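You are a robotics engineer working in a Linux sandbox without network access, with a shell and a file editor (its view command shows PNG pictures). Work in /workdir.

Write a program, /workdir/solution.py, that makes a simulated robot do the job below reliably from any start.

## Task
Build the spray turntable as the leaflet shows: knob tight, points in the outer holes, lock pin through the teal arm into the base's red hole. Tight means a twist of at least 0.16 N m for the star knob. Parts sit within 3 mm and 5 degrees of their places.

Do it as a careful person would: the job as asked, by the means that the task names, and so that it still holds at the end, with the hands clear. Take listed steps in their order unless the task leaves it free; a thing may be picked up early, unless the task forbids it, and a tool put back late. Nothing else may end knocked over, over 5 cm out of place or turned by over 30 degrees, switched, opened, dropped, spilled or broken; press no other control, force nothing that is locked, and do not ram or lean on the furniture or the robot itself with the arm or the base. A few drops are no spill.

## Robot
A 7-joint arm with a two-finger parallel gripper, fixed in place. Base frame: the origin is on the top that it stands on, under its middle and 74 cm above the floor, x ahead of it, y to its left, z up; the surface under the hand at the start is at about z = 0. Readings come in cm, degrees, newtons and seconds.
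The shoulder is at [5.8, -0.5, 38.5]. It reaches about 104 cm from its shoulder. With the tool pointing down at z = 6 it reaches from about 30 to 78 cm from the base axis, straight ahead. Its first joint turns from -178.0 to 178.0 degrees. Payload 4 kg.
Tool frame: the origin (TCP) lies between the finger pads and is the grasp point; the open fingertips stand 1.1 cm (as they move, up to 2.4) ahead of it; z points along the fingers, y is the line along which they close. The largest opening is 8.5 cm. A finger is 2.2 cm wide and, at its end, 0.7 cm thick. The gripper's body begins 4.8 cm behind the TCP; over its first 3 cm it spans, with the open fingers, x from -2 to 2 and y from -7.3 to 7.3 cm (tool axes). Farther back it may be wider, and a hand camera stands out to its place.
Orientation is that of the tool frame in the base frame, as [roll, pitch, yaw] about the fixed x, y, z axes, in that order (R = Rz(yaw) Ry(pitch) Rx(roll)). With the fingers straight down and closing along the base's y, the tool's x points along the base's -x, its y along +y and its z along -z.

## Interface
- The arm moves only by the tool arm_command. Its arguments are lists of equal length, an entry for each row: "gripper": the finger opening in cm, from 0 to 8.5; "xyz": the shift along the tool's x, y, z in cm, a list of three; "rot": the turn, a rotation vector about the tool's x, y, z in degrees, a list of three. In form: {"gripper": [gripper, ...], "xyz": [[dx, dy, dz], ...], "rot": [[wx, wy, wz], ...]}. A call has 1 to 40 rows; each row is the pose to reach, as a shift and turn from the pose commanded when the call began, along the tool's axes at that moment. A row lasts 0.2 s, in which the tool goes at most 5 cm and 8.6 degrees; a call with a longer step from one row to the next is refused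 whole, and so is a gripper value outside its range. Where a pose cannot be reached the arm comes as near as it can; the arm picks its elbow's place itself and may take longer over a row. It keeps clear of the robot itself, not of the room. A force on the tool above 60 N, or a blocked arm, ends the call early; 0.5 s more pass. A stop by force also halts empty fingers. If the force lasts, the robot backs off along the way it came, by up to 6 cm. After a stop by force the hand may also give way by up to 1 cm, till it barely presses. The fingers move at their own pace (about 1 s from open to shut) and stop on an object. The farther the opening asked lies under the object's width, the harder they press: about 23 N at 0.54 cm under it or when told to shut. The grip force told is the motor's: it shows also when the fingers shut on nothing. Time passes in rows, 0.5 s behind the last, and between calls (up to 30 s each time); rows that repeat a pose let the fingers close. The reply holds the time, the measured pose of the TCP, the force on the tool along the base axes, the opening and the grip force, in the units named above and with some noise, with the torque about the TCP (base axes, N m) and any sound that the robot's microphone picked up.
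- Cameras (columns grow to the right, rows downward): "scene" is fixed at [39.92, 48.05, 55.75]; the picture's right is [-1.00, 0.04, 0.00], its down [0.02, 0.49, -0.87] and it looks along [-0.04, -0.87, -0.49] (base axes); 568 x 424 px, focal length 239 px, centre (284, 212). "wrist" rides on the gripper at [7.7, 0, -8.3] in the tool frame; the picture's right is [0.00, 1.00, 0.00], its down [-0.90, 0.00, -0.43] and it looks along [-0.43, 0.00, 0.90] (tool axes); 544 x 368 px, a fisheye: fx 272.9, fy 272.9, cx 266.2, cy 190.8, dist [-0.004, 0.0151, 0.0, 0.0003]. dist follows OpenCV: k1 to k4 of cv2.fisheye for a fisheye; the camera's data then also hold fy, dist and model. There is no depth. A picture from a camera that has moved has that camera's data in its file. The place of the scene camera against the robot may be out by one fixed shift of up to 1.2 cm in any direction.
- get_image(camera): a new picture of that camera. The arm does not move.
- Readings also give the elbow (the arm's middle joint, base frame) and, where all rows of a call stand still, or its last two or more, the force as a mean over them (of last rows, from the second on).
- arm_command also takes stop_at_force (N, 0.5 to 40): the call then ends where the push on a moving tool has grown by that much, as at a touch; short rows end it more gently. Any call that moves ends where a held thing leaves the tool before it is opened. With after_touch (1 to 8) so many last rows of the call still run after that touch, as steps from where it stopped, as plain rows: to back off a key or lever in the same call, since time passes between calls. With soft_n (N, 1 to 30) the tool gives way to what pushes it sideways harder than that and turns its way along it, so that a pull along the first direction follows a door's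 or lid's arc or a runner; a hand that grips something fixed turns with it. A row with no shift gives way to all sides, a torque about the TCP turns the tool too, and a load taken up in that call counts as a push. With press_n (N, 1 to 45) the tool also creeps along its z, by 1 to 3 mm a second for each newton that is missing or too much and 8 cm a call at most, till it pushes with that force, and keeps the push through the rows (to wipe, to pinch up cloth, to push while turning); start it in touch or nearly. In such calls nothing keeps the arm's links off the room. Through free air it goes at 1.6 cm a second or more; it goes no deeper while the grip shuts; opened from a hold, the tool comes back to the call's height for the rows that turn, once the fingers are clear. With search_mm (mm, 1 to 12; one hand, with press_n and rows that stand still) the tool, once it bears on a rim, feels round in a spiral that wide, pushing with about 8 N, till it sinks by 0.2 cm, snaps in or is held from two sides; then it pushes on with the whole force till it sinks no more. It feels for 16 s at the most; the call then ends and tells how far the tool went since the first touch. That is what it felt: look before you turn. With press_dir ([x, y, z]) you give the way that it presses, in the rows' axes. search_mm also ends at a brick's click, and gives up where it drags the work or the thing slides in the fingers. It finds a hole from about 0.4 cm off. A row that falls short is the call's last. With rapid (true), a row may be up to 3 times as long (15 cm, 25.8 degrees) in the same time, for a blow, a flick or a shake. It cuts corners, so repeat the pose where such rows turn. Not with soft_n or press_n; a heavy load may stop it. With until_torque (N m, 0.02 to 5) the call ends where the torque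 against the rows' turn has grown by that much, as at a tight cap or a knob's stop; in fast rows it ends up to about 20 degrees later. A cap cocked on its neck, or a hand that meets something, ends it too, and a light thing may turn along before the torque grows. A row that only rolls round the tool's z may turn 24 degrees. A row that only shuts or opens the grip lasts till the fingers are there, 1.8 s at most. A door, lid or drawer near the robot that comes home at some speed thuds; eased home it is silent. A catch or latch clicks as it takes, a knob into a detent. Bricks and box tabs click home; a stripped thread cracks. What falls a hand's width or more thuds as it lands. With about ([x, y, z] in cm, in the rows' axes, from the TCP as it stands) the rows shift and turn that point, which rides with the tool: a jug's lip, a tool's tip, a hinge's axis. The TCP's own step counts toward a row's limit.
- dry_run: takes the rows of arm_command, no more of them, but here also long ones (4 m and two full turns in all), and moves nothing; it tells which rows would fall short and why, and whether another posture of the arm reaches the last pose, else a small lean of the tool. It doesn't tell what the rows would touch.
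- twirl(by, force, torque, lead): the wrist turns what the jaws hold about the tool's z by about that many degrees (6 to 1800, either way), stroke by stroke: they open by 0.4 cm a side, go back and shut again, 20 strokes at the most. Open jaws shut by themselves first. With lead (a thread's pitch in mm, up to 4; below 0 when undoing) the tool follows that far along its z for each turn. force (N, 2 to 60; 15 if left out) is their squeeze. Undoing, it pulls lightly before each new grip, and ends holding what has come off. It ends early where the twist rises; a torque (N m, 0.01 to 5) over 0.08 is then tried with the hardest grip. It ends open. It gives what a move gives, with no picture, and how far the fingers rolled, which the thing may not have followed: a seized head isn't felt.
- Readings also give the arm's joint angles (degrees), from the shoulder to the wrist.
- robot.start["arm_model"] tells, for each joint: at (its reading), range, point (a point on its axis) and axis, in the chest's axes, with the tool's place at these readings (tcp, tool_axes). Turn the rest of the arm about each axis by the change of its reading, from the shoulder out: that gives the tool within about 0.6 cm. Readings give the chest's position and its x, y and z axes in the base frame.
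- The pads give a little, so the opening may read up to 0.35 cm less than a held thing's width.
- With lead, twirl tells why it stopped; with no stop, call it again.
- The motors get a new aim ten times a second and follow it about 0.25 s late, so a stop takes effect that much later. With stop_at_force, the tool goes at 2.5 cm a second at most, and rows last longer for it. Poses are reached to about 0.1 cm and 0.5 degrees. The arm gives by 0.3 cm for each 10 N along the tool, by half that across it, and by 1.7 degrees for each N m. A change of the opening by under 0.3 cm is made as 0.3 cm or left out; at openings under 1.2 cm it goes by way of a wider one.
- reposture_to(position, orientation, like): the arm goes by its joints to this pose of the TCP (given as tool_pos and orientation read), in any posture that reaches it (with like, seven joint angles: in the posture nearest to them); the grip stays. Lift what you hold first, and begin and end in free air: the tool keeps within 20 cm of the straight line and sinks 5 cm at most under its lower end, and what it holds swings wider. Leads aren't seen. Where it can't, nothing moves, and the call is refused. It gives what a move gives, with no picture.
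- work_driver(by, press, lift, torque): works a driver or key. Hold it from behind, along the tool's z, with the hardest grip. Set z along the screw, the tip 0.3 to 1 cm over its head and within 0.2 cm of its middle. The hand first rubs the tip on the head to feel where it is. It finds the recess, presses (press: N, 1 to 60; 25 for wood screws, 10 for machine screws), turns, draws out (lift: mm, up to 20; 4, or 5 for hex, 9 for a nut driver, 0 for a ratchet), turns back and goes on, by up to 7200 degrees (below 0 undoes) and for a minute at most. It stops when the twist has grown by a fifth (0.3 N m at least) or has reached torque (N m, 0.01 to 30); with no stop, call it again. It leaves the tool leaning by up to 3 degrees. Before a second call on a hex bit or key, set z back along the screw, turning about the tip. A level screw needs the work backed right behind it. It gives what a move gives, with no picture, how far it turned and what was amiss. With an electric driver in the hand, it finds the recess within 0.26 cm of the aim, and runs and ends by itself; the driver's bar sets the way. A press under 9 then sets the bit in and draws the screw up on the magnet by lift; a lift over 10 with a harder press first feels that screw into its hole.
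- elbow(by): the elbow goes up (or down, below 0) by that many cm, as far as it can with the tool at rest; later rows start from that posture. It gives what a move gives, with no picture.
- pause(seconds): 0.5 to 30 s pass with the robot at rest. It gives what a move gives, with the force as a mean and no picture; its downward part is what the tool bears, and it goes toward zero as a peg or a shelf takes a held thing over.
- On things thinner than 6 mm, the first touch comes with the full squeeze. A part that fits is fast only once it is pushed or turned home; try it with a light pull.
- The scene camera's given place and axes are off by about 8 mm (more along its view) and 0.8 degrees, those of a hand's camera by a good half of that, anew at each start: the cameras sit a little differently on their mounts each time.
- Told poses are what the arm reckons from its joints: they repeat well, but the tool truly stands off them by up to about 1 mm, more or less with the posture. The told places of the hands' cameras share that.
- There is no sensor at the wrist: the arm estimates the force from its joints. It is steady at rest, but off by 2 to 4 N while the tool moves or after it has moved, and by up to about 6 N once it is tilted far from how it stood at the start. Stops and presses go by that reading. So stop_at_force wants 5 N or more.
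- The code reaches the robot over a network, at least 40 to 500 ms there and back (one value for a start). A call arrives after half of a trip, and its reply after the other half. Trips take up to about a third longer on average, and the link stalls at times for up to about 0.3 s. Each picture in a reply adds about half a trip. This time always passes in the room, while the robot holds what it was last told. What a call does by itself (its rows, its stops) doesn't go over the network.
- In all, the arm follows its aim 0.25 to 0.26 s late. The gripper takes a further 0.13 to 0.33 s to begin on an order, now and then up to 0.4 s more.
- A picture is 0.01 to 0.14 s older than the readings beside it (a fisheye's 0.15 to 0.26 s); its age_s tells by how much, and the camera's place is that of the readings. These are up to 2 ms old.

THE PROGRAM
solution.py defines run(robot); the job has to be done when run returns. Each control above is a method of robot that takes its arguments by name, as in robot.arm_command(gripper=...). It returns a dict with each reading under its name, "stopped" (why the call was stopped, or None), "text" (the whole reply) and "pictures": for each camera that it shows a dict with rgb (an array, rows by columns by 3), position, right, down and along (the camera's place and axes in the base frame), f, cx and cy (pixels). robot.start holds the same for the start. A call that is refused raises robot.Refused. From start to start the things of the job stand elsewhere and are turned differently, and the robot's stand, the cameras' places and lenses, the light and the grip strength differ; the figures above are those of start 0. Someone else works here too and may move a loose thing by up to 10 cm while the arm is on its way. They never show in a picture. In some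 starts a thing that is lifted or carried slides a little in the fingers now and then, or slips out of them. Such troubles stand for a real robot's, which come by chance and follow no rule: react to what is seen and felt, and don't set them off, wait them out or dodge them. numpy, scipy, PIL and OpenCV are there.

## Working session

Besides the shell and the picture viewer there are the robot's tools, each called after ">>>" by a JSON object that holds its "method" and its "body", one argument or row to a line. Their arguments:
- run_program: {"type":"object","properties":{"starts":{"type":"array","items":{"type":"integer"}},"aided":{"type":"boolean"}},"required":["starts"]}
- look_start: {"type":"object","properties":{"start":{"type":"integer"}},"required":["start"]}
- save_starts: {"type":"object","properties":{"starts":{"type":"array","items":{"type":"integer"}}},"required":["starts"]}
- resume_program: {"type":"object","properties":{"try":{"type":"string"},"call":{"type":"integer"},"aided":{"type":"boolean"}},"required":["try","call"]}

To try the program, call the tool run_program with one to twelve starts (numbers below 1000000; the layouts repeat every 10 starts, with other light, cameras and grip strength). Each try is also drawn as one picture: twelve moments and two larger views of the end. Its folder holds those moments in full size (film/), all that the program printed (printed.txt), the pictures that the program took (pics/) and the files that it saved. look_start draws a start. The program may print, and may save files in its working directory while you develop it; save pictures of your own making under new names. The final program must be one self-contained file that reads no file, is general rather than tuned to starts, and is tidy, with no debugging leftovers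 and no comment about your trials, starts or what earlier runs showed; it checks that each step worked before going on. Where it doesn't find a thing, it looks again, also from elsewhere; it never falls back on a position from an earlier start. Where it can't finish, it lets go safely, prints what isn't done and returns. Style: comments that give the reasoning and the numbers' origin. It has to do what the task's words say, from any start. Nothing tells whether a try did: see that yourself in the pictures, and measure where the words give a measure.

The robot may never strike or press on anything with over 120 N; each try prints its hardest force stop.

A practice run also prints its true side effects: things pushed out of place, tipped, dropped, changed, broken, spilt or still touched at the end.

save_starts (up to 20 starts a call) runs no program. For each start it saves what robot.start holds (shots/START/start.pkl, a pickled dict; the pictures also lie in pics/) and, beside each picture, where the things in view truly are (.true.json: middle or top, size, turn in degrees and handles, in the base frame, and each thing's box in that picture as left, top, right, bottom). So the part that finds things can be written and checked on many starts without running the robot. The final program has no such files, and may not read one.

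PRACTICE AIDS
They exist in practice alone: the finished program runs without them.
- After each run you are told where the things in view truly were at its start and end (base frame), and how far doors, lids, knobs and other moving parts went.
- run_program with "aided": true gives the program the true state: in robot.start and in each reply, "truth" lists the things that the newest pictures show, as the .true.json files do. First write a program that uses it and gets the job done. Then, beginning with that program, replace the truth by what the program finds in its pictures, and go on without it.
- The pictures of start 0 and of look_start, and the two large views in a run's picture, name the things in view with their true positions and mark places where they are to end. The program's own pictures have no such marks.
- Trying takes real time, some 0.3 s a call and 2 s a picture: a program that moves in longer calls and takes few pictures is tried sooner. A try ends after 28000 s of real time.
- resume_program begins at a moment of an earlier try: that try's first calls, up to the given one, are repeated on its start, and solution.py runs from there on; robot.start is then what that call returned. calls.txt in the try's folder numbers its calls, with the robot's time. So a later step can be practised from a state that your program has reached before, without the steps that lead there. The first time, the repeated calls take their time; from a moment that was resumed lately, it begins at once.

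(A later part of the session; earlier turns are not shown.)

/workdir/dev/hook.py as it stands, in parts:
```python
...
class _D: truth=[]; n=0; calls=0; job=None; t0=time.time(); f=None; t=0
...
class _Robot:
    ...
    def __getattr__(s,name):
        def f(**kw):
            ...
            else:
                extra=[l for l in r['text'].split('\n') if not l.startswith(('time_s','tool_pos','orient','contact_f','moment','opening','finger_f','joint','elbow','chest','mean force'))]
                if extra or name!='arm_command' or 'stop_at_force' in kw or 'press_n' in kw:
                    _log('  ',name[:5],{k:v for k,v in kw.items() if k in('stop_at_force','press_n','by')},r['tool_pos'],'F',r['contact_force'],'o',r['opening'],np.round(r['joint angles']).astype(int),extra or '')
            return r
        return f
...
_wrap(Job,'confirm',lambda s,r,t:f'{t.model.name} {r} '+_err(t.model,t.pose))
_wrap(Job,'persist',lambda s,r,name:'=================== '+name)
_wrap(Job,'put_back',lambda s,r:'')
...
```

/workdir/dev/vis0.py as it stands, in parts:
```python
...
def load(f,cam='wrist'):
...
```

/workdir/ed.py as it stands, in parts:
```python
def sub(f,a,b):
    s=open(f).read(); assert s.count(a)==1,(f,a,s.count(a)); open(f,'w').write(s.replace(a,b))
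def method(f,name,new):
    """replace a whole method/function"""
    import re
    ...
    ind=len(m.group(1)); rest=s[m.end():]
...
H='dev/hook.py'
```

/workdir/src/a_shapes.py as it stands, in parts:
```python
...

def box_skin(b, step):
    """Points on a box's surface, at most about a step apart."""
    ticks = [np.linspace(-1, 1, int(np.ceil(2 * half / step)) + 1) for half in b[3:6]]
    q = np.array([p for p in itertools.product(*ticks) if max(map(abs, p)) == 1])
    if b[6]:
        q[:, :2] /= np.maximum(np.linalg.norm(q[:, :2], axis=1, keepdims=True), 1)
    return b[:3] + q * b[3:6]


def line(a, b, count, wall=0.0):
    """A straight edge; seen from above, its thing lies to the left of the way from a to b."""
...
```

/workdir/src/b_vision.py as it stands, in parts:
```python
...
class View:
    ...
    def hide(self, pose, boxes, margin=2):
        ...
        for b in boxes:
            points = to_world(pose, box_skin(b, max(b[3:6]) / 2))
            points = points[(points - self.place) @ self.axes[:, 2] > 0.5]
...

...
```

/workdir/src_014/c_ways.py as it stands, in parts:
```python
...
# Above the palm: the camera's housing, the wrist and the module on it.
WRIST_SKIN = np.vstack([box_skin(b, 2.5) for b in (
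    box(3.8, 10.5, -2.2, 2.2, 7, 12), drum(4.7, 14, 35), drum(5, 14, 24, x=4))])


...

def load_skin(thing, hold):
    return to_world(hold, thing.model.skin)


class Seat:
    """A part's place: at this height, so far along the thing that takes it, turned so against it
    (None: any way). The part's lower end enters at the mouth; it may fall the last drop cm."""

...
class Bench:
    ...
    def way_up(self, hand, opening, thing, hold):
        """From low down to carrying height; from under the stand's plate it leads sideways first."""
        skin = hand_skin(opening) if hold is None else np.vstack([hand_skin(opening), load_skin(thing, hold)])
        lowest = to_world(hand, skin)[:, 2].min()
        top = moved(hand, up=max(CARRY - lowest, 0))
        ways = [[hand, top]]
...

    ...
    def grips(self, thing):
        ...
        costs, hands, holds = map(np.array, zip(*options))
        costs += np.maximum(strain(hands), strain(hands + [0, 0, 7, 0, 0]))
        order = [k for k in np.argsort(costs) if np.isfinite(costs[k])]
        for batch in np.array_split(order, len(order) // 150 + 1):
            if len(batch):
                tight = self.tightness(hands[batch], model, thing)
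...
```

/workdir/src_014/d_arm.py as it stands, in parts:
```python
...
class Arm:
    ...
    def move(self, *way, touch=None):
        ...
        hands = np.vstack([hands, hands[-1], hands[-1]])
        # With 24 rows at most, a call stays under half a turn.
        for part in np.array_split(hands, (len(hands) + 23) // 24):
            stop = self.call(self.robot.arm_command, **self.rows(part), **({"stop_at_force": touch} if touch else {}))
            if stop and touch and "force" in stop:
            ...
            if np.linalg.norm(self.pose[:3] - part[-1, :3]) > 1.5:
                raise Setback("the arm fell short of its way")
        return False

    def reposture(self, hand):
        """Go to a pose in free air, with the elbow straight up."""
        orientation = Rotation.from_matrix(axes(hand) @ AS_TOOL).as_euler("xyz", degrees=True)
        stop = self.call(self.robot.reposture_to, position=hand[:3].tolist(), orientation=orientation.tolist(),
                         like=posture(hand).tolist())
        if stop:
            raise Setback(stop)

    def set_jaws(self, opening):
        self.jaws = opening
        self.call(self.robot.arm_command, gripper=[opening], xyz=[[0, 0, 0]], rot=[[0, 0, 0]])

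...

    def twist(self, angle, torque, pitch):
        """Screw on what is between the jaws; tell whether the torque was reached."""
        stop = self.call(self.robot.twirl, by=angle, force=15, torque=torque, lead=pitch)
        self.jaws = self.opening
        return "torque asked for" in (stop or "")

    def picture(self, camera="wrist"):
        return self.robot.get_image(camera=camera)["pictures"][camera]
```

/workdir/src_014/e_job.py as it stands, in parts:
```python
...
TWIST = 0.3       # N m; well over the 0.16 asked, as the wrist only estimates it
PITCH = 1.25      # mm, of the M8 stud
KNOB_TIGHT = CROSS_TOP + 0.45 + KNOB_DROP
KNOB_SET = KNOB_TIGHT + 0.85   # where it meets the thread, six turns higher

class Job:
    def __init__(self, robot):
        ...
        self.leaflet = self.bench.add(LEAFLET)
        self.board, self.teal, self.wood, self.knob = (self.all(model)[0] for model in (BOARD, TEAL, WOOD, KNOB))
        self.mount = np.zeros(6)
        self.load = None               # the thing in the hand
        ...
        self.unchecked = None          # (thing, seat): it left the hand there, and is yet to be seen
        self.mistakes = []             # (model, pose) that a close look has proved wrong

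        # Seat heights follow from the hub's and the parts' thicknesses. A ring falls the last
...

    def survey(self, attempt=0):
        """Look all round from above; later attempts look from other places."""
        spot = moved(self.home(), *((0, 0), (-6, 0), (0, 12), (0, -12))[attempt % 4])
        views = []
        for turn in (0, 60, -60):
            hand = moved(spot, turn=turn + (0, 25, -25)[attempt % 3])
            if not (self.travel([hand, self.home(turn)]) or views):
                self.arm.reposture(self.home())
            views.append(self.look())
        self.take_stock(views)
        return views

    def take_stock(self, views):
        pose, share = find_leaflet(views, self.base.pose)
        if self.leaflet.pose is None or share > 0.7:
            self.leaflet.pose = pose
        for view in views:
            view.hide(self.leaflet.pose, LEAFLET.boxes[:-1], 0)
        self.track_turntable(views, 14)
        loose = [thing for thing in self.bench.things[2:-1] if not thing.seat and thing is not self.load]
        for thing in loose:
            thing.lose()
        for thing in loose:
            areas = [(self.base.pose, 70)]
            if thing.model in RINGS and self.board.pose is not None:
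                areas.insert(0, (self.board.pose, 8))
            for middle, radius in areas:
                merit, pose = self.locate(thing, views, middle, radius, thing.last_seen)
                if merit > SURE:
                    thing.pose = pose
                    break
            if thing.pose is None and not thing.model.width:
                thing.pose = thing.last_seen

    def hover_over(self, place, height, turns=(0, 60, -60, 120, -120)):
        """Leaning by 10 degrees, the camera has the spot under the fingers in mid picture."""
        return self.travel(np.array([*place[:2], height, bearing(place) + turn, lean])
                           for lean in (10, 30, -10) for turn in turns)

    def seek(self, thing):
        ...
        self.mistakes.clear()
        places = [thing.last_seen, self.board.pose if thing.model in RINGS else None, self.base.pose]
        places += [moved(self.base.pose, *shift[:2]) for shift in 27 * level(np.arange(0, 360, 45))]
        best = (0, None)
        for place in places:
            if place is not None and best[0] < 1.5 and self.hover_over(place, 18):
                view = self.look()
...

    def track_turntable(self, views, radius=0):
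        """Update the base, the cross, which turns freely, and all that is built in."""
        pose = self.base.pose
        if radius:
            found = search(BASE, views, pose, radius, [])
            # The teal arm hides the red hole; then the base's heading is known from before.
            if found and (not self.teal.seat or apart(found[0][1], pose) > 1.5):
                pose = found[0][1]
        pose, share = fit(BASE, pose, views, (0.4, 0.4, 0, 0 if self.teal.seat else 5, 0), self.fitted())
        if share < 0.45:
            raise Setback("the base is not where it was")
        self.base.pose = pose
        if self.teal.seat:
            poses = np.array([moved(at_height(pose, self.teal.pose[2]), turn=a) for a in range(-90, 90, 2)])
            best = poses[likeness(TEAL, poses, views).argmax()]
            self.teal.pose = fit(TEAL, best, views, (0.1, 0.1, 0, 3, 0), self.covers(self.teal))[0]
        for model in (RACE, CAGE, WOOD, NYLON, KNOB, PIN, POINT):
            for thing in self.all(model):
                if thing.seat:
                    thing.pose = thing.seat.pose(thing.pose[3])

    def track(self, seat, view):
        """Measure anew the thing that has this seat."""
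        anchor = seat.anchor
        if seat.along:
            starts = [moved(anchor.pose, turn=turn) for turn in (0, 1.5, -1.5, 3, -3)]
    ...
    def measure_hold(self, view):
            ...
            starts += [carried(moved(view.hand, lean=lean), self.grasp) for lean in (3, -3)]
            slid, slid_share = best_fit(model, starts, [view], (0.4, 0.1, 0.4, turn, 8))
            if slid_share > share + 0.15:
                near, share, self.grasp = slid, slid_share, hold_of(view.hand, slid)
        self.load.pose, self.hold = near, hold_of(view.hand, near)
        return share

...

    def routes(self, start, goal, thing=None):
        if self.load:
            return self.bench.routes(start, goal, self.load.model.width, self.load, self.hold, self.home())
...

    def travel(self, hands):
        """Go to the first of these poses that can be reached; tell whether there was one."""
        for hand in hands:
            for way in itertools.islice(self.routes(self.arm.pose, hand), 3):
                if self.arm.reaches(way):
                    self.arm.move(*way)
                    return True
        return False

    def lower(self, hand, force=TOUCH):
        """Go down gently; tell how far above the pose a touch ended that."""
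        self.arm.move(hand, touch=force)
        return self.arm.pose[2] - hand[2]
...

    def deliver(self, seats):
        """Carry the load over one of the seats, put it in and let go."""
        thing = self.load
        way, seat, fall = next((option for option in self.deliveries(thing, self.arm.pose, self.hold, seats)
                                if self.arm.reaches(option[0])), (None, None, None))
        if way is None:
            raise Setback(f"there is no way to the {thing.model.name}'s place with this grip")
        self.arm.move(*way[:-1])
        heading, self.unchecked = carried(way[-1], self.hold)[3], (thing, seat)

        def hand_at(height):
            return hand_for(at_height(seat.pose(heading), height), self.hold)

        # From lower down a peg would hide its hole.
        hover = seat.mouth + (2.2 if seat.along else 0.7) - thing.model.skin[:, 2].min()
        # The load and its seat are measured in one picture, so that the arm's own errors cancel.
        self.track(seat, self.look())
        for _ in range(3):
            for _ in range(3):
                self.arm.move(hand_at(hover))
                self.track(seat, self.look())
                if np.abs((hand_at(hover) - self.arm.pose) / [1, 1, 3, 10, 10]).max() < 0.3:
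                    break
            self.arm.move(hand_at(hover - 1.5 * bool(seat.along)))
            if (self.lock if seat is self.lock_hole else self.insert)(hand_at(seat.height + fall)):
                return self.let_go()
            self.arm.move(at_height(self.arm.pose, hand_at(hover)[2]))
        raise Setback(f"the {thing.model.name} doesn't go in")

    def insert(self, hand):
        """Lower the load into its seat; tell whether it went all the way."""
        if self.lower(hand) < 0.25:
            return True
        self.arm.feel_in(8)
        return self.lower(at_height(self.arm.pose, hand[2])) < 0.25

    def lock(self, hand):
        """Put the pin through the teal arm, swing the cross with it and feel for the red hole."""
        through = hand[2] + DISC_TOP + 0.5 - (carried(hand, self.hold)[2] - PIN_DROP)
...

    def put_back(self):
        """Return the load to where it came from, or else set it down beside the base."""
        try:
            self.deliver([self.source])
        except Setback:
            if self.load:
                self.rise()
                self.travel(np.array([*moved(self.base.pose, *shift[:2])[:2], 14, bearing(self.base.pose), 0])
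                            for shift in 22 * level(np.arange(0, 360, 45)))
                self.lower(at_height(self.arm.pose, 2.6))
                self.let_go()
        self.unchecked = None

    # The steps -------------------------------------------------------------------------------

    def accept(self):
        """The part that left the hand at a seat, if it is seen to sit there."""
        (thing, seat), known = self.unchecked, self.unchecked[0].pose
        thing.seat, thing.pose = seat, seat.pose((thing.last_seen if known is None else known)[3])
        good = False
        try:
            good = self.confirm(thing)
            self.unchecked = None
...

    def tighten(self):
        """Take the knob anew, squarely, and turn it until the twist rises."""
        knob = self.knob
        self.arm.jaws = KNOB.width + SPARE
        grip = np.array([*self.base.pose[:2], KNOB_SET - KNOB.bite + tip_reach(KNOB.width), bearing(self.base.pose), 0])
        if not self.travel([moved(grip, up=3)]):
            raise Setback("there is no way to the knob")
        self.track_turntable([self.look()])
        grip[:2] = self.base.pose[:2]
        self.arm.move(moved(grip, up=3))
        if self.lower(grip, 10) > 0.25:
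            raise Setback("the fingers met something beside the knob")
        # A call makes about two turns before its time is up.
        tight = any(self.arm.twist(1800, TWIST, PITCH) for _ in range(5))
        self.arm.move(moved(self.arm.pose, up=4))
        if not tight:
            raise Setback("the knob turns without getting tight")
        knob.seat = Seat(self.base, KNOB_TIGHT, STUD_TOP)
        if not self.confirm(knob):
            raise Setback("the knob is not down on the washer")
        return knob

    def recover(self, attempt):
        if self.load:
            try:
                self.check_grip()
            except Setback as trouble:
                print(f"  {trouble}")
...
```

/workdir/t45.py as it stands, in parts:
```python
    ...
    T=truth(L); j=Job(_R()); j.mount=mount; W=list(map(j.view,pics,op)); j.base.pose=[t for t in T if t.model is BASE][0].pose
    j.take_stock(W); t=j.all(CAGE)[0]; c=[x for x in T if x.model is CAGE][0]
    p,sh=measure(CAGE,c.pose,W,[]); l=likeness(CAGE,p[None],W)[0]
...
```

```bash
cd /workdir && python - <<'E'
from ed import *
method(A,'box_skin','''
def box_skin(b, step):
    """Points on a box's surface, at most about a step apart."""
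    ticks = [np.linspace(-1, 1, int(np.ceil(2 * half / step)) + 1) for half in b[3:6]]
    q = np.stack(np.meshgrid(*ticks), -1).reshape(-1, 3)
    q = q[np.abs(q).max(1) == 1]
    if b[6]:
        q[:, :2] /= np.maximum(np.linalg.norm(q[:, :2], axis=1, keepdims=True), 1)
    return b[:3] + q * b[3:6]
''')
sub(B,'box_skin(b, max(b[3:6]) / 2)','box_skin(b, max(b[3:6]) / 8)')

# --- ways
sub(C,'''        costs += np.maximum(strain(hands), strain(hands + [0, 0, 7, 0, 0]))
''','''        costs += np.maximum(strain(hands), strain(hands + [0, 0, 7, 0, 0]))
        if bar:
            costs[thing.distance(to_world(hands, CAMERA_SKIN)).min(1) < 0.4] = np.inf
''')
sub(C,'''WRIST_SKIN = np.vstack([box_skin(b, 2.5) for b in (
    box(3.8, 10.5, -2.2, 2.2, 7, 12), drum(4.7, 14, 35), drum(5, 14, 24, x=4))])
''','''CAMERA_SKIN = box_skin(box(3.8, 10.5, -2.2, 2.2, 7, 12), 2.5)
WRIST_SKIN = np.vstack([CAMERA_SKIN, box_skin(drum(4.7, 14, 35), 2.5), box_skin(drum(5, 14, 24, x=4), 2.5)])
''')
sub(C,'''def load_skin(thing, hold):
    return to_world(hold, thing.model.skin)
''','''def load_skin(thing, hold):
    return to_world(hold, thing.model.skin)


def whole_skin(opening, thing, hold):
    return hand_skin(opening) if hold is None else np.vstack([hand_skin(opening), load_skin(thing, hold)])
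''')
sub(C,'''        skin = hand_skin(opening) if hold is None else np.vstack([hand_skin(opening), load_skin(thing, hold)])
        lowest = to_world(hand, skin)[:, 2].min()
''','''        lowest = to_world(hand, whole_skin(opening, thing, hold))[:, 2].min()
''')

# --- arm
sub(D,'''        # With 24 rows at most, a call stays under half a turn.
        for part in np.array_split(hands, (len(hands) + 23) // 24):
''','''        for part in np.array_split(hands, len(hands) // (30 if touch else 14) + 1):
''')
sub(D,'''                raise Setback("the arm fell short of its way")
        return False
''','''                raise Setback("the arm fell short of its way")
            if not touch:
                self.keep_elbow_up()
        return False

    def keep_elbow_up(self):
        """Left to itself, the elbow drifts sideways as the hand turns, and could meet the wall."""
        if abs((self.reading["elbow"] - SHOULDER) @ level(posture(self.pose)[0] + 90)) > 7:
            self.call(self.robot.elbow, by=30)

    def contorted(self):
        """Whether the wrist has flipped over, which halves its useful range."""
        return np.abs(wrap(self.reading["joint angles"] - posture(self.pose))).max() > 90
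''')
method(D,'twist','''
    def twist(self, angle, torque, pitch):
        """Screw on what is between the jaws; tell whether the torque was reached."""
        stop = self.call(self.robot.twirl, by=angle, force=15, torque=torque, lead=pitch) or ""
        if "nothing" in stop:
            raise Setback(stop)
        return "torque asked for" in stop
''')

# --- job
sub(J,'''PITCH = 1.25      # mm, of the M8 stud
''','''PITCH = 1.25      # mm, of the M8 stud
STROKE = 120      # of the wrist on the knob; longer strokes swing the elbow far out
''')
sub(J,'''        self.mistakes = []             # (model, pose) that a close look has proved wrong
''','''        self.mistakes = collections.deque(maxlen=2)   # the last finds, as (model, pose), that were of no use
''')
method(J,'survey','''
    def survey(self, attempt=0):
        """Look all round from above; later attempts look from other places."""
        if not self.travel([self.home()]) or self.arm.contorted():
            self.arm.reposture(self.home())
        spot = moved(self.home(), *((0, 0), (-6, 0), (0, 12), (0, -12))[attempt % 4])
        views = []
        for turn in (0, 60, -60):
            self.travel([moved(spot, turn=turn + (0, 25, -25)[attempt % 3]), self.home(turn)])
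            views.append(self.look())
        self.take_stock(views)
        return views
''')
method(J,'take_stock','''
    def take_stock(self, views):
        pose, share = find_leaflet(views, self.base.pose)
        if self.leaflet.pose is None or share > 0.75:
            self.leaflet.pose = pose
        for view in views:
            view.hide(self.leaflet.pose, LEAFLET.boxes[:-1], 0)
        self.track_turntable(views, 14)
        loose = [thing for thing in self.bench.things[2:-1] if not thing.seat and thing is not self.load]
        # What the load hides is taken to be still there.
        loose = [thing for thing in loose
                 if thing.pose is None or any(view.pixels(thing.pose[:3])[2] for view in views)]
        for thing in loose:
            thing.lose()
        for thing in loose:
            areas = [(self.base.pose, 70)]
            if thing.model in RINGS and self.board.pose is not None:
                areas.insert(0, (self.board.pose, 8))
            for middle, radius in areas:
                merit, pose = self.locate(thing, views, middle, radius, thing.last_seen)
                if merit > SURE:
                    thing.pose = pose
                    break
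            if thing.pose is None and not thing.model.width:
                thing.pose = thing.last_seen
''')
sub(J,'''        places = [thing.last_seen, self.board.pose if thing.model in RINGS else None, self.base.pose]
''','''        holder = self.board if thing.model in RINGS else self.block
        places = [thing.last_seen, holder.pose, self.base.pose]
''')
sub(J,'best[0] < 1.5 and','best[0] < SURE + 0.2 and')
sub(J,'''        self.board, self.teal, self.wood, self.knob = (self.all(model)[0] for model in (BOARD, TEAL, WOOD, KNOB))
''','''        self.board, self.block, self.teal, self.wood, self.knob = self.bench.things[2:7]
''')
method(J,'track_turntable','''
    def track_turntable(self, views, radius=0):
        """Update the base, the cross, which turns freely, and all that is built in."""
        starts, covers = [self.base.pose], self.fitted()
        if radius:
            found = [pose for _, pose in search(BASE, views, self.base.pose, radius, [])]
            # The teal arm hides the red hole; then the base's heading is known from before.
            starts = starts + [np.append(pose[:3], starts[0][3:]) for pose in found] if self.teal.seat else found + starts
        # A load can hide the base. With under a quarter of its rim in view, the last measure stands.
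        if sum(len(view.outline(BASE, self.base.pose, covers)[0]) for view in views) > 30:
            pose, share = best_fit(BASE, starts, views, (0.4, 0.4, 0, 0 if self.teal.seat else 5, 0), covers)
            if share < 0.45:
                raise Setback("the base is not where it was")
            self.base.pose = pose
        if self.teal.seat:
            middle = at_height(self.base.pose, self.teal.pose[2])
            poses = np.array([moved(middle, turn=turn) for turn in range(-90, 90, 2)])
            scores = likeness(TEAL, poses, views)
            if scores.max() > 0.2:
                self.teal.pose = fit(TEAL, poses[scores.argmax()], views, (0.1, 0.1, 0, 3, 0), self.covers(self.teal))[0]
        for model in (RACE, CAGE, WOOD, NYLON, KNOB, PIN, POINT):
            for thing in self.all(model):
                if thing.seat:
                    thing.pose = thing.seat.pose(thing.pose[3])
''')
sub(J,'''            slid, slid_share = best_fit(model, starts, [view], (0.4, 0.1, 0.4, turn, 8))
            if slid_share > share + 0.15:
''','''            slid, slid_share = best_fit(model, starts, [view], (0.4, 0.1, 0.4, turn, 8))
            # Rounded edges leave the distance in doubt, so only a slide across the picture counts.
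            shift = view.project(to_world(slid, model.skin)) - view.project(to_world(pose, model.skin))
            if slid_share > share + 0.15 and np.abs(shift).max() > 4:
''')
method(J,'travel','''
    def travel(self, hands):
        """Go to the first of these poses that has room and can be reached; tell whether there was one."""
        skin = self.skin()
        for hand in hands:
            if self.bench.gaps(hand[None], skin, self.load).min() > 0.7:
                for way in itertools.islice(self.routes(self.arm.pose, hand), 3):
                    if self.arm.reaches(way):
                        self.arm.move(*way)
                        return True
        return False
''')
sub(J,'''    def routes(self, start, goal, thing=None):
''','''    def skin(self):
        return whole_skin(self.load.model.width, self.load, self.hold) if self.load else hand_skin(self.arm.jaws)

    def routes(self, start, goal, thing=None):
''')
sub(J,'''        thing.lose()
        raise Setback(f"there is no way to take''','''        self.mistakes.append((thing.model, thing.pose))
        thing.lose()
        raise Setback(f"there is no way to take''')
method(J,'deliver','''
    def deliver(self, seats):
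        """Carry the load over one of the seats, put it in and let go."""
        thing = self.load
        for _ in range(5):
            way, seat, fall = next((option for option in self.deliveries(thing, self.arm.pose, self.hold, seats)
                                    if self.arm.reaches(option[0])), (None, None, None))
            if way is None:
                raise Setback(f"there is no way to the {thing.model.name}'s place with this grip")
            self.arm.move(*way[:-1])
            self.unchecked = thing, seat
            hand = self.line_up(seat, carried(way[-1], self.hold)[3], fall)
            if hand is not None:
                above = self.arm.pose[2]
                self.arm.move(at_height(hand, above - 1.5 * bool(seat.along)))
                if (self.lock if seat is self.lock_hole else self.insert)(hand):
                    return self.let_go()
                self.arm.move(at_height(self.arm.pose, above))
                self.look()
        raise Setback(f"the {thing.model.name} doesn't go in")

    def line_up(self, seat, heading, fall):
        """Bring the load just over its seat. Returns the hand's pose for letting go, or None if
        the load has slid so far that the way has to be planned anew."""
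        planned = self.hold
        # From lower down a peg would hide its hole.
        hover = seat.mouth + (2.2 if seat.along else 0.7) - self.load.model.skin[:, 2].min()
        for round_ in range(4):
            # The load and its seat are measured in one picture, so that the arm's own errors cancel.
            self.track(seat, self.look())
            above, hand = (hand_for(at_height(seat.pose(heading), z), self.hold) for z in (hover, seat.height + fall))
            if (np.abs(self.hold - planned) > [0.5, 1, 0.5, 9, 5]).any() or np.isinf(strain(hand, 1.5)):
                return None
            if round_ and (np.abs(wrap(above - self.arm.pose)) < [0.15, 0.15, 0.9, 3, 3]).all():
                break
            self.arm.move(above)
        return hand
''')
method(J,'put_back','''
    def put_back(self):
        """Return the load to where it came from, or else set it down on a free spot of the table."""
        try:
            self.deliver([self.source])
        except Setback:
            if self.load:
                self.set_down()
        self.unchecked = None

    def set_down(self):
        self.rise()
        skin = self.skin()
        spots = [self.base.pose[:3] + distance * level(side) for distance in (16, 24, 32) for side in range(0, 360, 30)]
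        hands = np.array([[*spot, bearing(spot) + turn, 0] for spot in spots for turn in (0, 45, -45, 90, -90)])
        hands[:, 2] -= skin[:, 2].min()
        free = (self.bench.gaps(hands, skin, self.load)[:, 1:].min(1) > 1.5) & np.isfinite(strain(hands))
        if not self.travel(moved(hand, up=CARRY) for hand in hands[free]):
            raise Setback(f"there is no room to set the {self.load.model.name} down")
        self.lower(at_height(self.arm.pose, hands[0, 2]))
        self.let_go()
''')
method(J,'tighten','''
    def tighten(self):
        """Take the knob anew, squarely, and turn it until the twist rises."""
        knob = self.knob
        self.arm.jaws = KNOB.width + SPARE
        # This grip is deep enough for the knob's whole way down the thread.
        height = KNOB_TIGHT - KNOB.bite + tip_reach(KNOB.width)
        grip = np.array([*self.base.pose[:2], height, bearing(self.base.pose), 0])
        if not self.travel([moved(grip, up=4)]):
            raise Setback("there is no way to the knob")
        self.track_turntable([self.look()])
        grip[:2] = self.base.pose[:2]
        self.arm.move(moved(grip, up=4))
        if self.lower(grip, 10) > 0.25:
            raise Setback("the fingers met something beside the knob")
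        for _ in range(8 * 360 // STROKE):
            self.arm.move(moved(grip, turn=STROKE / 2))
            if self.arm.twist(STROKE, TWIST, PITCH):
                break
        else:
            raise Setback("the knob turns without getting tight")
        self.arm.move(moved(self.arm.pose, up=4.5))
        knob.seat = Seat(self.base, KNOB_TIGHT, STUD_TOP)
        if not self.confirm(knob):
            raise Setback("the knob is not down on the washer")
        return knob
''')
sub(H,"""extra=[l for l in r['text'].split('\\n') if not l.startswith((""","""extra=[l[:170] for l in r['text'].split('\\n') if not l.startswith(('hardest','stops so',""")
sub(H,"np.round(r['joint angles']).astype(int),extra or '')","np.round(r['joint angles']).astype(int),extra or '')\n                _D.side=max(getattr(_D,'side',0),abs((r['elbow']-SHOULDER)@level(posture(pose_of(r['tool_pos'],Rotation.from_euler('xyz',r['orientation'],degrees=True).as_matrix()@AS_TOOL))[0]+90)))")
sub(H,"lambda s,r,name:'=================== '+name)","lambda s,r,name:('=================== '+name+' elbow %.0f'%_D.side,setattr(_D,'side',0))[0])")
E
./mk.sh; (timeout 500 python t19.py 0 1 2 3 4 > v/o0 & timeout 500 python t19.py 5 6 7 8 9 > v/o1; wait; cat v/o0 v/o1 | grep -E "layout|FAIL|arm|Error|rror" | cut -c1-190)
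```

```text
1650 solution.py
layout 0
  teal arm           pick [ 61.2 -42.    2.5 311.    0. ] hold [ 4.  -1.6 -0. ] n 6 6 zmax 12 place [ 49.1  -8.8   7.  -46.    0. ] fall 0.00 0.4s
  wooden arm         pick [ 25.4  -2.2   2.7 312.  -15. ] hold [-3.5 -2.8 15. ] n 6 8 zmax 12 place [ 54.9  -8.8   7.2  44.  -15. ] fall 0.00 0.3s
layout 1
  teal arm           pick [ 63.6  27.7   2.5 351.    0. ] hold [ 4.  -1.6 -0. ] n 6 6 zmax 12 place [ 31.6  32.2   7.  327.    0. ] fall 0.00 0.3s
  wooden arm         pick [  15.5   26.5    2.5 -180.     0. ] hold [10.5 -1.6  0. ] n 6 6 zmax 15 place [ 29.3  21.2   7.  417.    0. ] fall 0.00 0.4s
layout 2
  teal arm           pick [ 29.8  13.6   2.5 268.    0. ] hold [ 4.  -1.6 -0. ] n 6 6 zmax 12 place [24.7 40.1  7.  13.   0. ] fall 0.00 0.3s
  wooden arm         pick [24.5 71.2  2.5 92.   5. ] hold [ 3.9 -1.9 -5. ] n 6 6 zmax 12 place [ 29.5  37.1   7.  103.    5. ] fall 0.00 0.4s
layout 3
  teal arm           pick [ 56.6 -37.1   2.5 319.    0. ] hold [ 4.  -1.6 -0. ] n 6 6 zmax 12 place [ 42.1 -14.2   7.   33.    0. ] fall 0.00 0.4s
  wooden arm         pick [ 24.    1.2   2.7 297.  -25. ] hold [-3.2 -3.5 25. ] n 6 6 zmax 12 place [ 47.9 -15.7   7.2 -57.  -25. ] fall 0.00 0.5s
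layout 4
  teal arm           pick [ 19.6  -2.2   2.6  53.  -35. ] hold [-4.5 -5.2 35. ] n 6 8 zmax 12 place [ 48.5  20.    7.1  49.  -35. ] fall 0.00 0.4s
  wooden arm         pick [54.8 42.8  2.5 33.   0. ] hold [ 4.  -1.6  0. ] n 6 6 zmax 15 place [ 41.1  17.6   7.  -41.    0. ] fall 0.00 0.7s
layout 5
  teal arm           pick [ 68.4 -25.1   2.5 -47.    0. ] hold [ 4.  -1.6  0. ] n 6 6 zmax 12 place [ 44.   -0.9   7.  -75.    0. ] fall 0.00 0.4s
  wooden arm         pick [ 21.2  20.9   2.5 302.    0. ] hold [ 4.  -1.6 -0. ] n 6 6 zmax 12 place [41.1 -5.8  7.  15.   0. ] fall 0.00 0.4s
layout 6
  teal arm           pick [ 63.9 -32.    2.5 325.    0. ] hold [ 4.  -1.6 -0. ] n 6 6 zmax 12 place [47.3 -8.9  7.  28.   0. ] fall 0.00 0.3s
  wooden arm         pick [ 24.7  18.1   2.5 316.    0. ] hold [ 4.  -1.6 -0. ] n 6 6 zmax 12 place [ 48.9  -3.5   7.  298.    0. ] fall 0.00 0.4s
layout 7
  teal arm           pick [ 62.7 -24.7   2.5 302.    0. ] hold [ 4.  -1.6 -0. ] n 6 6 zmax 12 place [46.5 -6.6  7.  84.   0. ] fall 0.00 0.4s
  wooden arm         pick [ 22.1  14.6   2.7 312.  -30. ] hold [-3.  -3.8 30. ] n 6 6 zmax 12 place [ 51.4  -3.1   7.2 354.  -30. ] fall 0.00 0.4s
layout 8
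  teal arm           pick [ 62.7 -28.4   2.5 319.    0. ] hold [ 4.  -1.6 -0. ] n 6 6 zmax 12 place [ 41.7   0.2   7.  -41.    0. ] fall 0.00 0.4s
  wooden arm         pick [ 24.1  12.6   2.8 141.   20. ] hold [  3.3  -3.2 -20. ] n 7 8 zmax 15 place [41.9 -5.6  7.3 49.  20. ] fall 0.00 0.7s
layout 9
  teal arm           pick [ 54.4 -43.3   2.5 307.    0. ] hold [ 4.  -1.6 -0. ] n 6 6 zmax 12 place [ 41.9 -21.2   7.   53.    0. ] fall 0.00 0.3s
  wooden arm         pick [ 26.2  -1.5   2.7 320.  -15. ] hold [-3.5 -2.8 15. ] n 6 8 zmax 12 place [ 47.6 -20.5   7.2 323.  -15. ] fall 0.00 0.3s
```

>>> {"method": "run_program", "body": {
  "starts": [50,51,52,53,54,55,56,57,58,59],
  "aided": true
}}

```text
start 50: the program ran to its end; ended at 653 s after 345 calls; force stops 0; side effects: none; picture: runs/015_start50/film.png
truly, at the start (base frame, cm): turntable base middle [51.9, -11.7, 4.1], turned -46.0 degrees; bearing race middle [80.2, -18.6, 1.8], turned 170.0 degrees; roller cage middle [78.9, -25.7, 1.9], turned 170.0 degrees; bearing race middle [72.3, -17.1, 1.8], turned 170.0 degrees; lower cross arm middle [63.8, -45.0, 0.9], turned 131.0 degrees; upper cross arm middle [22.6, 0.9, 0.9], turned 132.0 degrees; nylon washer middle [71.0, -24.2, 1.8], turned 170.0 degrees; lock pin middle [35.2, 8.0, 4.4], turned 150.0 degrees; painting point middle [47.8, 7.6, 3.7], turned 150.0 degrees; painting point middle [44.8, 2.4, 3.7], turned 150.0 degrees; painting point middle [43.0, 10.4, 3.7], turned 150.0 degrees; painting point middle [40.0, 5.2, 3.7], turned 150.0 degrees; star knob middle [38.2, 13.1, 3.8], turned 150.0 degrees; point block middle [41.5, 7.8, 1.2], turned 150.0 degrees
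truly, at the end (base frame, cm): turntable base middle [51.9, -11.7, 4.1], turned -47.0 degrees; lower cross arm middle [51.9, -11.6, 5.4], turned 134.0 degrees; upper cross arm middle [51.9, -11.7, 5.4], turned -135.0 degrees; nylon washer middle [52.0, -11.7, 6.5], turned -146.0 degrees; lock pin middle [55.7, -15.6, 4.5], turned 121.0 degrees; painting point middle [41.4, -0.9, 7.5], turned 136.0 degrees; painting point middle [62.6, -1.1, 7.5], turned 121.0 degrees; painting point middle [62.4, -22.3, 7.5], turned 120.0 degrees; painting point middle [41.3, -22.2, 7.5], turned 60.0 degrees; star knob middle [51.9, -11.7, 8.2], turned 138.0 degrees; point block middle [41.4, 7.8, 1.2], turned 150.0 degrees; bearing board middle [75.6, -21.3, 0.8], turned 170.0 degrees; leaflet middle [26.7, -35.9, 13.3], turned 123.0 degrees
The turntable is built.
real 1414

start 51: the program ran to its end; ended at 456 s after 298 calls; force stops 0; side effects: none; picture: runs/015_start51/film.png
truly, at the start (base frame, cm): turntable base middle [35.0, 30.0, 4.1], turned 147.0 degrees; bearing race middle [66.2, 47.7, 1.8], turned -169.0 degrees; roller cage middle [67.6, 40.6, 1.9], turned -169.0 degrees; bearing race middle [58.4, 46.2, 1.8], turned -169.0 degrees; lower cross arm middle [67.6, 27.1, 0.9], turned 171.0 degrees; upper cross arm middle [5.0, 26.5, 0.9], turned -180.0 degrees; nylon washer middle [59.7, 39.1, 1.8], turned -169.0 degrees; lock pin middle [-1.8, 34.8, 4.4], turned 173.0 degrees; painting point middle [17.6, 42.9, 2.8], turned 73.0 degrees; painting point middle [9.2, 33.6, 3.7], turned 173.0 degrees; painting point middle [4.4, 40.1, 3.7], turned 173.0 degrees; painting point middle [3.7, 34.2, 3.7], turned 173.0 degrees; star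 knob middle [-1.1, 40.8, 3.8], turned 173.0 degrees; point block middle [4.1, 37.2, 1.2], turned 173.0 degrees; bearing board middle [63.0, 43.4, 0.8], turned -169.0 degrees; leaflet middle [41.4, 2.3, 13.3], turned 172.0 degrees
truly, at the end (base frame, cm): turntable base middle [35.0, 30.0, 4.1], turned 147.0 degrees; lower cross arm middle [35.0, 30.1, 5.4], turned 130.0 degrees; upper cross arm middle [34.8, 29.8, 6.5], turned -140.0 degrees; nylon washer middle [59.7, 39.1, 1.8], turned -169.0 degrees; lock pin middle [-2.1, 36.3, 4.4], turned 178.0 degrees; painting point middle [17.6, 42.9, 2.8], turned 73.0 degrees; painting point middle [8.9, 34.2, 3.7], turned 169.0 degrees; painting point middle [4.7, 41.1, 3.7], turned 169.0 degrees; painting point middle [3.5, 35.2, 3.7], turned 164.0 degrees; star knob middle [-0.7, 42.1, 3.8], turned 169.0 degrees; leaflet middle [41.4, 2.3, 13.3], turned 172.0 degrees
wooden arm: there is no way to the wooden arm's place with this grip
wooden arm: there is no way to the wooden arm's place with this grip
wooden arm: there is no room to set the wooden arm down
wooden arm: there is no way to the wooden arm's place with this grip
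wooden arm: there is no room to set the wooden arm down
wooden arm: there is no way to the wooden arm's place with this grip
wooden arm: the base is not where it was
Stopped: wooden arm failed 7 times.
Not done: wooden arm, nylon washer, star knob, tightening the knob, lock pin, painting point 1, painting point 2, painting point 3, painting point 4.
real 1237

start 52: the program ran to its end; ended at 809 s after 386 calls; force stops 0; side effects: none; picture: runs/015_start52/film.png
truly, at the start (base frame, cm): turntable base middle [28.6, 41.0, 4.1], turned 13.0 degrees; bearing race middle [47.7, 6.6, 1.8], turned 56.0 degrees; roller cage middle [41.7, 10.6, 1.9], turned 56.0 degrees; bearing race middle [52.2, 13.3, 1.8], turned 56.0 degrees; lower cross arm middle [29.7, 9.6, 0.9], turned 88.0 degrees; upper cross arm middle [24.4, 75.2, 0.9], turned 92.0 degrees; nylon washer middle [46.2, 17.3, 1.8], turned 56.0 degrees; lock pin middle [34.5, 67.4, 4.4], turned 105.0 degrees; painting point middle [43.2, 58.4, 3.7], turned 105.0 degrees; painting point middle [37.4, 56.8, 3.7], turned 105.0 degrees; painting point middle [41.7, 63.7, 3.7], turned 105.0 degrees; painting point middle [35.9, 62.1, 3.7], turned 105.0 degrees; star knob middle [40.3, 69.0, 3.8], turned 105.0 degrees; leaflet middle [5.0, 44.3, 13.3], turned 94.0 degrees
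truly, at the end (base frame, cm): turntable base middle [28.6, 41.0, 4.1], turned 13.0 degrees; lower cross arm middle [28.5, 41.0, 5.4], turned -168.0 degrees; upper cross arm middle [28.6, 41.0, 5.4], turned 102.0 degrees; nylon washer middle [28.6, 41.0, 6.5], turned 145.0 degrees; lock pin middle [33.9, 42.2, 4.5], turned 116.0 degrees; painting point middle [43.2, 44.1, 7.5], turned 90.0 degrees; painting point middle [31.6, 26.4, 7.5], turned 92.0 degrees; painting point middle [13.9, 38.0, 7.5], turned 90.0 degrees; painting point middle [25.5, 55.7, 7.5], turned 120.0 degrees; star knob middle [28.6, 41.0, 8.2], turned 92.0 degrees; leaflet middle [1.8, 43.8, 13.3], turned 95.0 degrees; point block middle [38.7, 62.8, 1.2], turned 105.0 degrees
The turntable is built.
real 1807

start 53: the program ran to its end; ended at 689 s after 364 calls; force stops 0; side effects: none; picture: runs/015_start53/film.png
truly, at the start (base frame, cm): turntable base middle [45.5, -12.0, 4.1], turned -147.0 degrees; bearing race middle [80.0, -33.8, 1.8], turned 142.0 degrees; roller cage middle [75.5, -39.4, 1.9], turned 142.0 degrees; bearing race middle [73.7, -28.8, 1.8], turned 142.0 degrees; lower cross arm middle [59.6, -39.7, 0.9], turned 139.0 degrees; upper cross arm middle [22.0, 5.1, 0.9], turned 117.0 degrees; nylon washer middle [69.2, -34.5, 1.8], turned 142.0 degrees; lock pin middle [34.1, 26.2, 4.4], turned 112.0 degrees; painting point middle [43.8, 18.2, 3.7], turned 112.0 degrees; painting point middle [38.2, 16.0, 3.7], turned 112.0 degrees; painting point middle [41.7, 23.3, 3.7], turned 112.0 degrees; painting point middle [36.2, 21.1, 3.7], turned 112.0 degrees; star knob middle [39.7, 28.4, 3.8], turned 112.0 degrees; leaflet middle [28.2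, -32.3, 13.3], turned 140.0 degrees
truly, at the end (base frame, cm): turntable base middle [45.5, -12.0, 4.1], turned -147.0 degrees; lower cross arm middle [45.5, -12.1, 5.4], turned -148.0 degrees; upper cross arm middle [45.6, -12.0, 5.4], turned 122.0 degrees; nylon washer middle [45.5, -12.0, 6.5], turned 83.0 degrees; lock pin middle [40.9, -15.0, 4.5], turned 66.0 degrees; painting point middle [53.6, -24.7, 7.5], turned 22.0 degrees; painting point middle [37.5, 0.7, 7.5], turned 52.0 degrees; painting point middle [32.9, -20.1, 7.5], turned 52.0 degrees; painting point middle [58.2, -4.0, 7.5], turned 81.0 degrees; star knob middle [45.5, -12.0, 8.2], turned 16.0 degrees; leaflet middle [28.2, -32.3, 13.3], turned 140.0 degrees
The turntable is built.
real 1530

start 54: the program ran to its end; ended at 638 s after 342 calls; force stops 0; side effects: none; picture: runs/015_start54/film.png
truly, at the start (base frame, cm): turntable base middle [44.2, 15.0, 4.1], turned -131.0 degrees; bearing race middle [40.2, -14.0, 1.8], turned 48.0 degrees; roller cage middle [34.8, -9.2, 1.9], turned 48.0 degrees; bearing race middle [45.5, -8.0, 1.8], turned 48.0 degrees; lower cross arm middle [15.6, -7.5, 0.9], turned -127.0 degrees; upper cross arm middle [58.2, 44.9, 0.9], turned 33.0 degrees; nylon washer middle [40.1, -3.2, 1.8], turned 48.0 degrees; lock pin middle [66.2, 37.5, 4.4], turned 66.0 degrees; painting point middle [67.3, 25.0, 3.7], turned 66.0 degrees; painting point middle [61.8, 27.4, 3.7], turned 66.0 degrees; painting point middle [69.5, 30.0, 3.7], turned 66.0 degrees; painting point middle [64.0, 32.4, 3.7], turned 66.0 degrees; star knob middle [71.7, 35.1, 3.8], turned 66.0 degrees; leaflet middle [30.9, 51.4, 13.3], turned 66.0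 degrees; point block middle [66.7, 31.2, 1.2], turned 66.0 degrees
truly, at the end (base frame, cm): turntable base middle [44.2, 15.0, 4.1], turned -131.0 degrees; lower cross arm middle [44.2, 14.9, 5.4], turned -131.0 degrees; upper cross arm middle [44.1, 14.9, 5.4], turned -41.0 degrees; nylon washer middle [44.2, 14.9, 6.5], turned 111.0 degrees; lock pin middle [40.5, 10.8, 4.5], turned 50.0 degrees; painting point middle [32.9, 24.8, 7.5], turned 97.0 degrees; painting point middle [54.0, 26.2, 7.5], turned 66.0 degrees; painting point middle [34.2, 3.6, 7.5], turned 36.0 degrees; painting point middle [55.4, 5.0, 7.5], turned 36.0 degrees; star knob middle [44.2, 15.0, 8.2], turned 47.0 degrees; bearing board middle [40.2, -8.6, 0.8], turned 48.0 degrees; point block middle [66.6, 31.1, 1.2], turned 66.0 degrees
The turntable is built.
real 1484

start 55: the program ran to its end; ended at 753 s after 364 calls; force stops 0; side effects: none; picture: runs/015_start55/film.png
truly, at the start (base frame, cm): turntable base middle [45.0, -4.8, 4.1], turned -75.0 degrees; bearing race middle [84.2, -14.8, 1.8], turned 138.0 degrees; roller cage middle [79.4, -20.1, 1.9], turned 138.0 degrees; bearing race middle [78.3, -9.4, 1.8], turned 138.0 degrees; lower cross arm middle [71.1, -28.0, 0.9], turned -47.0 degrees; upper cross arm middle [23.3, 17.5, 0.9], turned 122.0 degrees; nylon washer middle [73.5, -14.8, 1.8], turned 138.0 degrees; lock pin middle [36.8, 26.9, 4.4], turned 170.0 degrees; painting point middle [48.7, 31.0, 3.7], turned 170.0 degrees; painting point middle [47.7, 25.1, 3.7], turned 170.0 degrees; painting point middle [24.6, 38.9, 2.8], turned 155.0 degrees; painting point middle [42.3, 26.0, 3.7], turned 170.0 degrees; star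 knob middle [37.9, 32.8, 3.8], turned 170.0 degrees; leaflet middle [28.4, -24.1, 13.3], turned 137.0 degrees; bearing board middle [78.8, -14.8, 0.8], turned 138.0 degrees
truly, at the end (base frame, cm): turntable base middle [45.0, -4.8, 4.1], turned -75.0 degrees; lower cross arm middle [45.1, -4.8, 5.4], turned -75.0 degrees; upper cross arm middle [45.1, -4.8, 5.4], turned -165.0 degrees; nylon washer middle [45.0, -4.8, 6.5], turned 91.0 degrees; lock pin middle [46.5, -10.0, 4.5], turned 79.0 degrees; painting point middle [30.6, -8.7, 7.5], turned 125.0 degrees; painting point middle [59.5, -0.8, 7.5], turned 141.0 degrees; painting point middle [41.1, 9.7, 7.5], turned 110.0 degrees; painting point middle [49.0, -19.2, 7.5], turned 110.0 degrees; star knob middle [45.0, -4.8, 8.2], turned 151.0 degrees; leaflet middle [28.4, -24.1, 13.3], turned 137.0 degrees
The turntable is built.
real 1726

start 56: the program ran to its end; ended at 772 s after 339 calls; force stops 0; side effects: none; picture: runs/015_start56/film.png
truly, at the start (base frame, cm): turntable base middle [50.8, -7.0, 4.1], turned 28.0 degrees; bearing race middle [81.5, -14.2, 1.8], turned 131.0 degrees; bearing race middle [76.3, -8.1, 1.8], turned 131.0 degrees; lower cross arm middle [67.2, -34.3, 0.9], turned 145.0 degrees; upper cross arm middle [27.6, 15.2, 0.9], turned 136.0 degrees; nylon washer middle [70.8, -12.8, 1.8], turned 131.0 degrees; lock pin middle [39.2, 23.2, 4.4], turned 110.0 degrees; painting point middle [48.6, 14.9, 3.7], turned 110.0 degrees; painting point middle [42.9, 12.9, 3.7], turned 110.0 degrees; painting point middle [46.7, 20.1, 3.7], turned 110.0 degrees; painting point middle [41.0, 18.1, 3.7], turned 110.0 degrees; star knob middle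 [44.8, 25.3, 3.8], turned 110.0 degrees; point block middle [43.9, 19.1, 1.2], turned 110.0 degrees
truly, at the end (base frame, cm): turntable base middle [50.8, -7.0, 4.1], turned 28.0 degrees; lower cross arm middle [50.8, -7.0, 5.4], turned -152.0 degrees; upper cross arm middle [50.8, -7.0, 5.4], turned 118.0 degrees; nylon washer middle [50.8, -7.0, 6.5], turned 71.0 degrees; lock pin middle [55.6, -4.4, 4.5], turned 78.0 degrees; painting point middle [43.7, 6.1, 7.5], turned 139.0 degrees; painting point middle [64.0, 0.1, 7.5], turned 51.0 degrees; painting point middle [58.0, -20.2, 7.5], turned 64.0 degrees; painting point middle [37.6, -14.2, 7.5], turned 49.0 degrees; star knob middle [50.8, -7.0, 8.2], turned 15.0 degrees; leaflet middle [30.3, -32.0, 13.3], turned 130.0 degrees; point block middle [43.8, 19.0, 1.2], turned 110.0 degrees; bearing board middle [76.2, -13.5, 0.8], turned 131.0 degrees
The turntable is built.
real 1570

start 57: the program ran to its end; ended at 706 s after 358 calls; force stops 0; side effects: none; picture: runs/015_start57/film.png
truly, at the start (base frame, cm): turntable base middle [46.9, -2.6, 4.1], turned 84.0 degrees; bearing race middle [79.7, -9.0, 1.8], turned 172.0 degrees; roller cage middle [78.7, -16.1, 1.9], turned 172.0 degrees; bearing race middle [71.8, -7.9, 1.8], turned 172.0 degrees; lower cross arm middle [64.8, -28.1, 0.9], turned 122.0 degrees; upper cross arm middle [19.1, 18.0, 0.9], turned 132.0 degrees; nylon washer middle [70.8, -15.1, 1.8], turned 172.0 degrees; lock pin middle [30.6, 21.2, 4.4], turned 154.0 degrees; painting point middle [46.8, 31.3, 1.1], turned -86.0 degrees; painting point middle [40.4, 16.4, 3.7], turned 154.0 degrees; painting point middle [38.1, 24.2, 3.7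], turned 154.0 degrees; painting point middle [35.5, 18.8, 3.7], turned 154.0 degrees; star knob middle [33.2, 26.6, 3.8], turned 154.0 degrees; bearing board middle [75.3, -12.0, 0.8], turned 172.0 degrees; point block middle [36.8, 21.5, 1.2], turned 154.0 degrees; leaflet middle [26.6, -22.8, 13.3], turned 121.0 degrees
truly, at the end (base frame, cm): turntable base middle [46.9, -2.6, 4.1], turned 84.0 degrees; lower cross arm middle [46.9, -2.6, 5.4], turned -96.0 degrees; upper cross arm middle [46.9, -2.6, 5.4], turned 174.0 degrees; nylon washer middle [46.9, -2.6, 6.5], turned -100.0 degrees; lock pin middle [47.5, 2.9, 4.5], turned 153.0 degrees; painting point middle [48.4, 12.3, 7.5], turned -26.0 degrees; painting point middle [61.8, -4.1, 7.5], turned 169.0 degrees; painting point middle [32.0, -1.1, 7.5], turned 124.0 degrees; painting point middle [45.4, -17.6, 7.5], turned 94.0 degrees; star knob middle [46.9, -2.6, 8.2], turned 152.0 degrees; leaflet middle [26.6, -22.8, 13.3], turned 121.0 degrees; point block middle [36.8, 21.5, 1.2], turned 154.0 degrees
The turntable is built.
real 1523

start 58: the program ran to its end; ended at 736 s after 389 calls; force stops 0; side effects: none; picture: runs/015_start58/film.png
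truly, at the start (base frame, cm): turntable base middle [44.7, -2.4, 4.1], turned -41.0 degrees; bearing race middle [83.7, -19.6, 1.8], turned 159.0 degrees; roller cage middle [81.1, -26.3, 1.9], turned 159.0 degrees; bearing race middle [76.2, -16.7, 1.8], turned 159.0 degrees; lower cross arm middle [65.7, -31.0, 0.9], turned 139.0 degrees; upper cross arm middle [20.8, 15.2, 0.9], turned 141.0 degrees; nylon washer middle [73.6, -23.4, 1.8], turned 159.0 degrees; lock pin middle [39.0, 28.0, 4.4], turned 126.0 degrees; painting point middle [50.4, 22.6, 3.7], turned 126.0 degrees; painting point middle [45.5, 19.1, 3.7], turned 126.0 degrees; painting point middle [47.1, 27.0, 3.7], turned 126.0 degrees; painting point middle [42.3, 23.5, 3.7], turned 126.0 degrees; star knob middle [43.9, 31.5, 3.8], turned 126.0 degrees; point block middle [44.7, 25.3, 1.2], turned 126.0 degrees
truly, at the end (base frame, cm): turntable base middle [44.6, -2.4, 4.1], turned -41.0 degrees; lower cross arm middle [44.7, -2.4, 5.4], turned 139.0 degrees; upper cross arm middle [44.7, -2.4, 5.4], turned 49.0 degrees; nylon washer middle [44.6, -2.4, 6.5], turned -95.0 degrees; lock pin middle [48.8, -6.0, 4.5], turned 64.0 degrees; painting point middle [34.7, -13.6, 7.5], turned 95.0 degrees; painting point middle [55.9, -12.3, 7.5], turned 150.0 degrees; painting point middle [33.4, 7.5, 7.5], turned 111.0 degrees; painting point middle [54.5, 8.9, 7.5], turned 110.0 degrees; star knob middle [44.6, -2.4, 8.2], turned 151.0 degrees; leaflet middle [36.6, -30.2, 13.3], turned 148.0 degrees; point block middle [44.5, 25.1, 1.2], turned 125.0 degrees
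painting point 1: stopped in row 11: the held thing left the tool; the commanded pose is now the measured one
  the painting point has left the fingers
The turntable is built.
real 1570

start 59: the program ran to its end; ended at 848 s after 361 calls; force stops 0; side effects: none; picture: runs/015_start59/film.png
truly, at the start (base frame, cm): turntable base middle [44.3, -18.0, 4.1], turned 53.0 degrees; bearing race middle [74.4, -22.2, 1.8], turned 171.0 degrees; roller cage middle [73.3, -29.3, 1.9], turned 171.0 degrees; bearing race middle [66.5, -21.0, 1.8], turned 171.0 degrees; lower cross arm middle [56.8, -46.5, 0.9], turned 127.0 degrees; upper cross arm middle [23.0, 1.2, 0.9], turned 140.0 degrees; nylon washer middle [65.4, -28.1, 1.8], turned 171.0 degrees; lock pin middle [32.0, 16.6, 4.4], turned 109.0 degrees; painting point middle [41.3, 8.1, 3.7], turned 109.0 degrees; painting point middle [35.6, 6.2, 3.7], turned 109.0 degrees; painting point middle [39.5, 13.3, 3.7], turned 109.0 degrees; painting point middle [33.8, 11.4, 3.7], turned 109.0 degrees; star knob middle [37.7, 18.5, 3.8], turned 109.0 degrees; point block middle [36.6, 12.3, 1.2], turned 109.0 degrees
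truly, at the end (base frame, cm): turntable base middle [44.3, -18.0, 4.1], turned 53.0 degrees; lower cross arm middle [44.3, -18.0, 5.4], turned -127.0 degrees; upper cross arm middle [44.3, -18.0, 5.4], turned 143.0 degrees; nylon washer middle [44.3, -18.0, 6.5], turned -146.0 degrees; lock pin middle [47.6, -13.6, 4.5], turned 92.0 degrees; painting point middle [56.3, -26.9, 7.6], turned 93.0 degrees; painting point middle [35.3, -30.0, 7.5], turned 79.0 degrees; painting point middle [32.2, -9.0, 7.4], turned 78.0 degrees; painting point middle [53.2, -6.0, 7.5], turned 94.0 degrees; star knob middle [44.3, -18.0, 8.2], turned -14.0 degrees; leaflet middle [21.9, -37.6, 13.3], turned 136.0 degrees; bearing board middle [69.9, -25.1, 0.8], turned 171.0 degrees
The turntable is built.
real 1708
```

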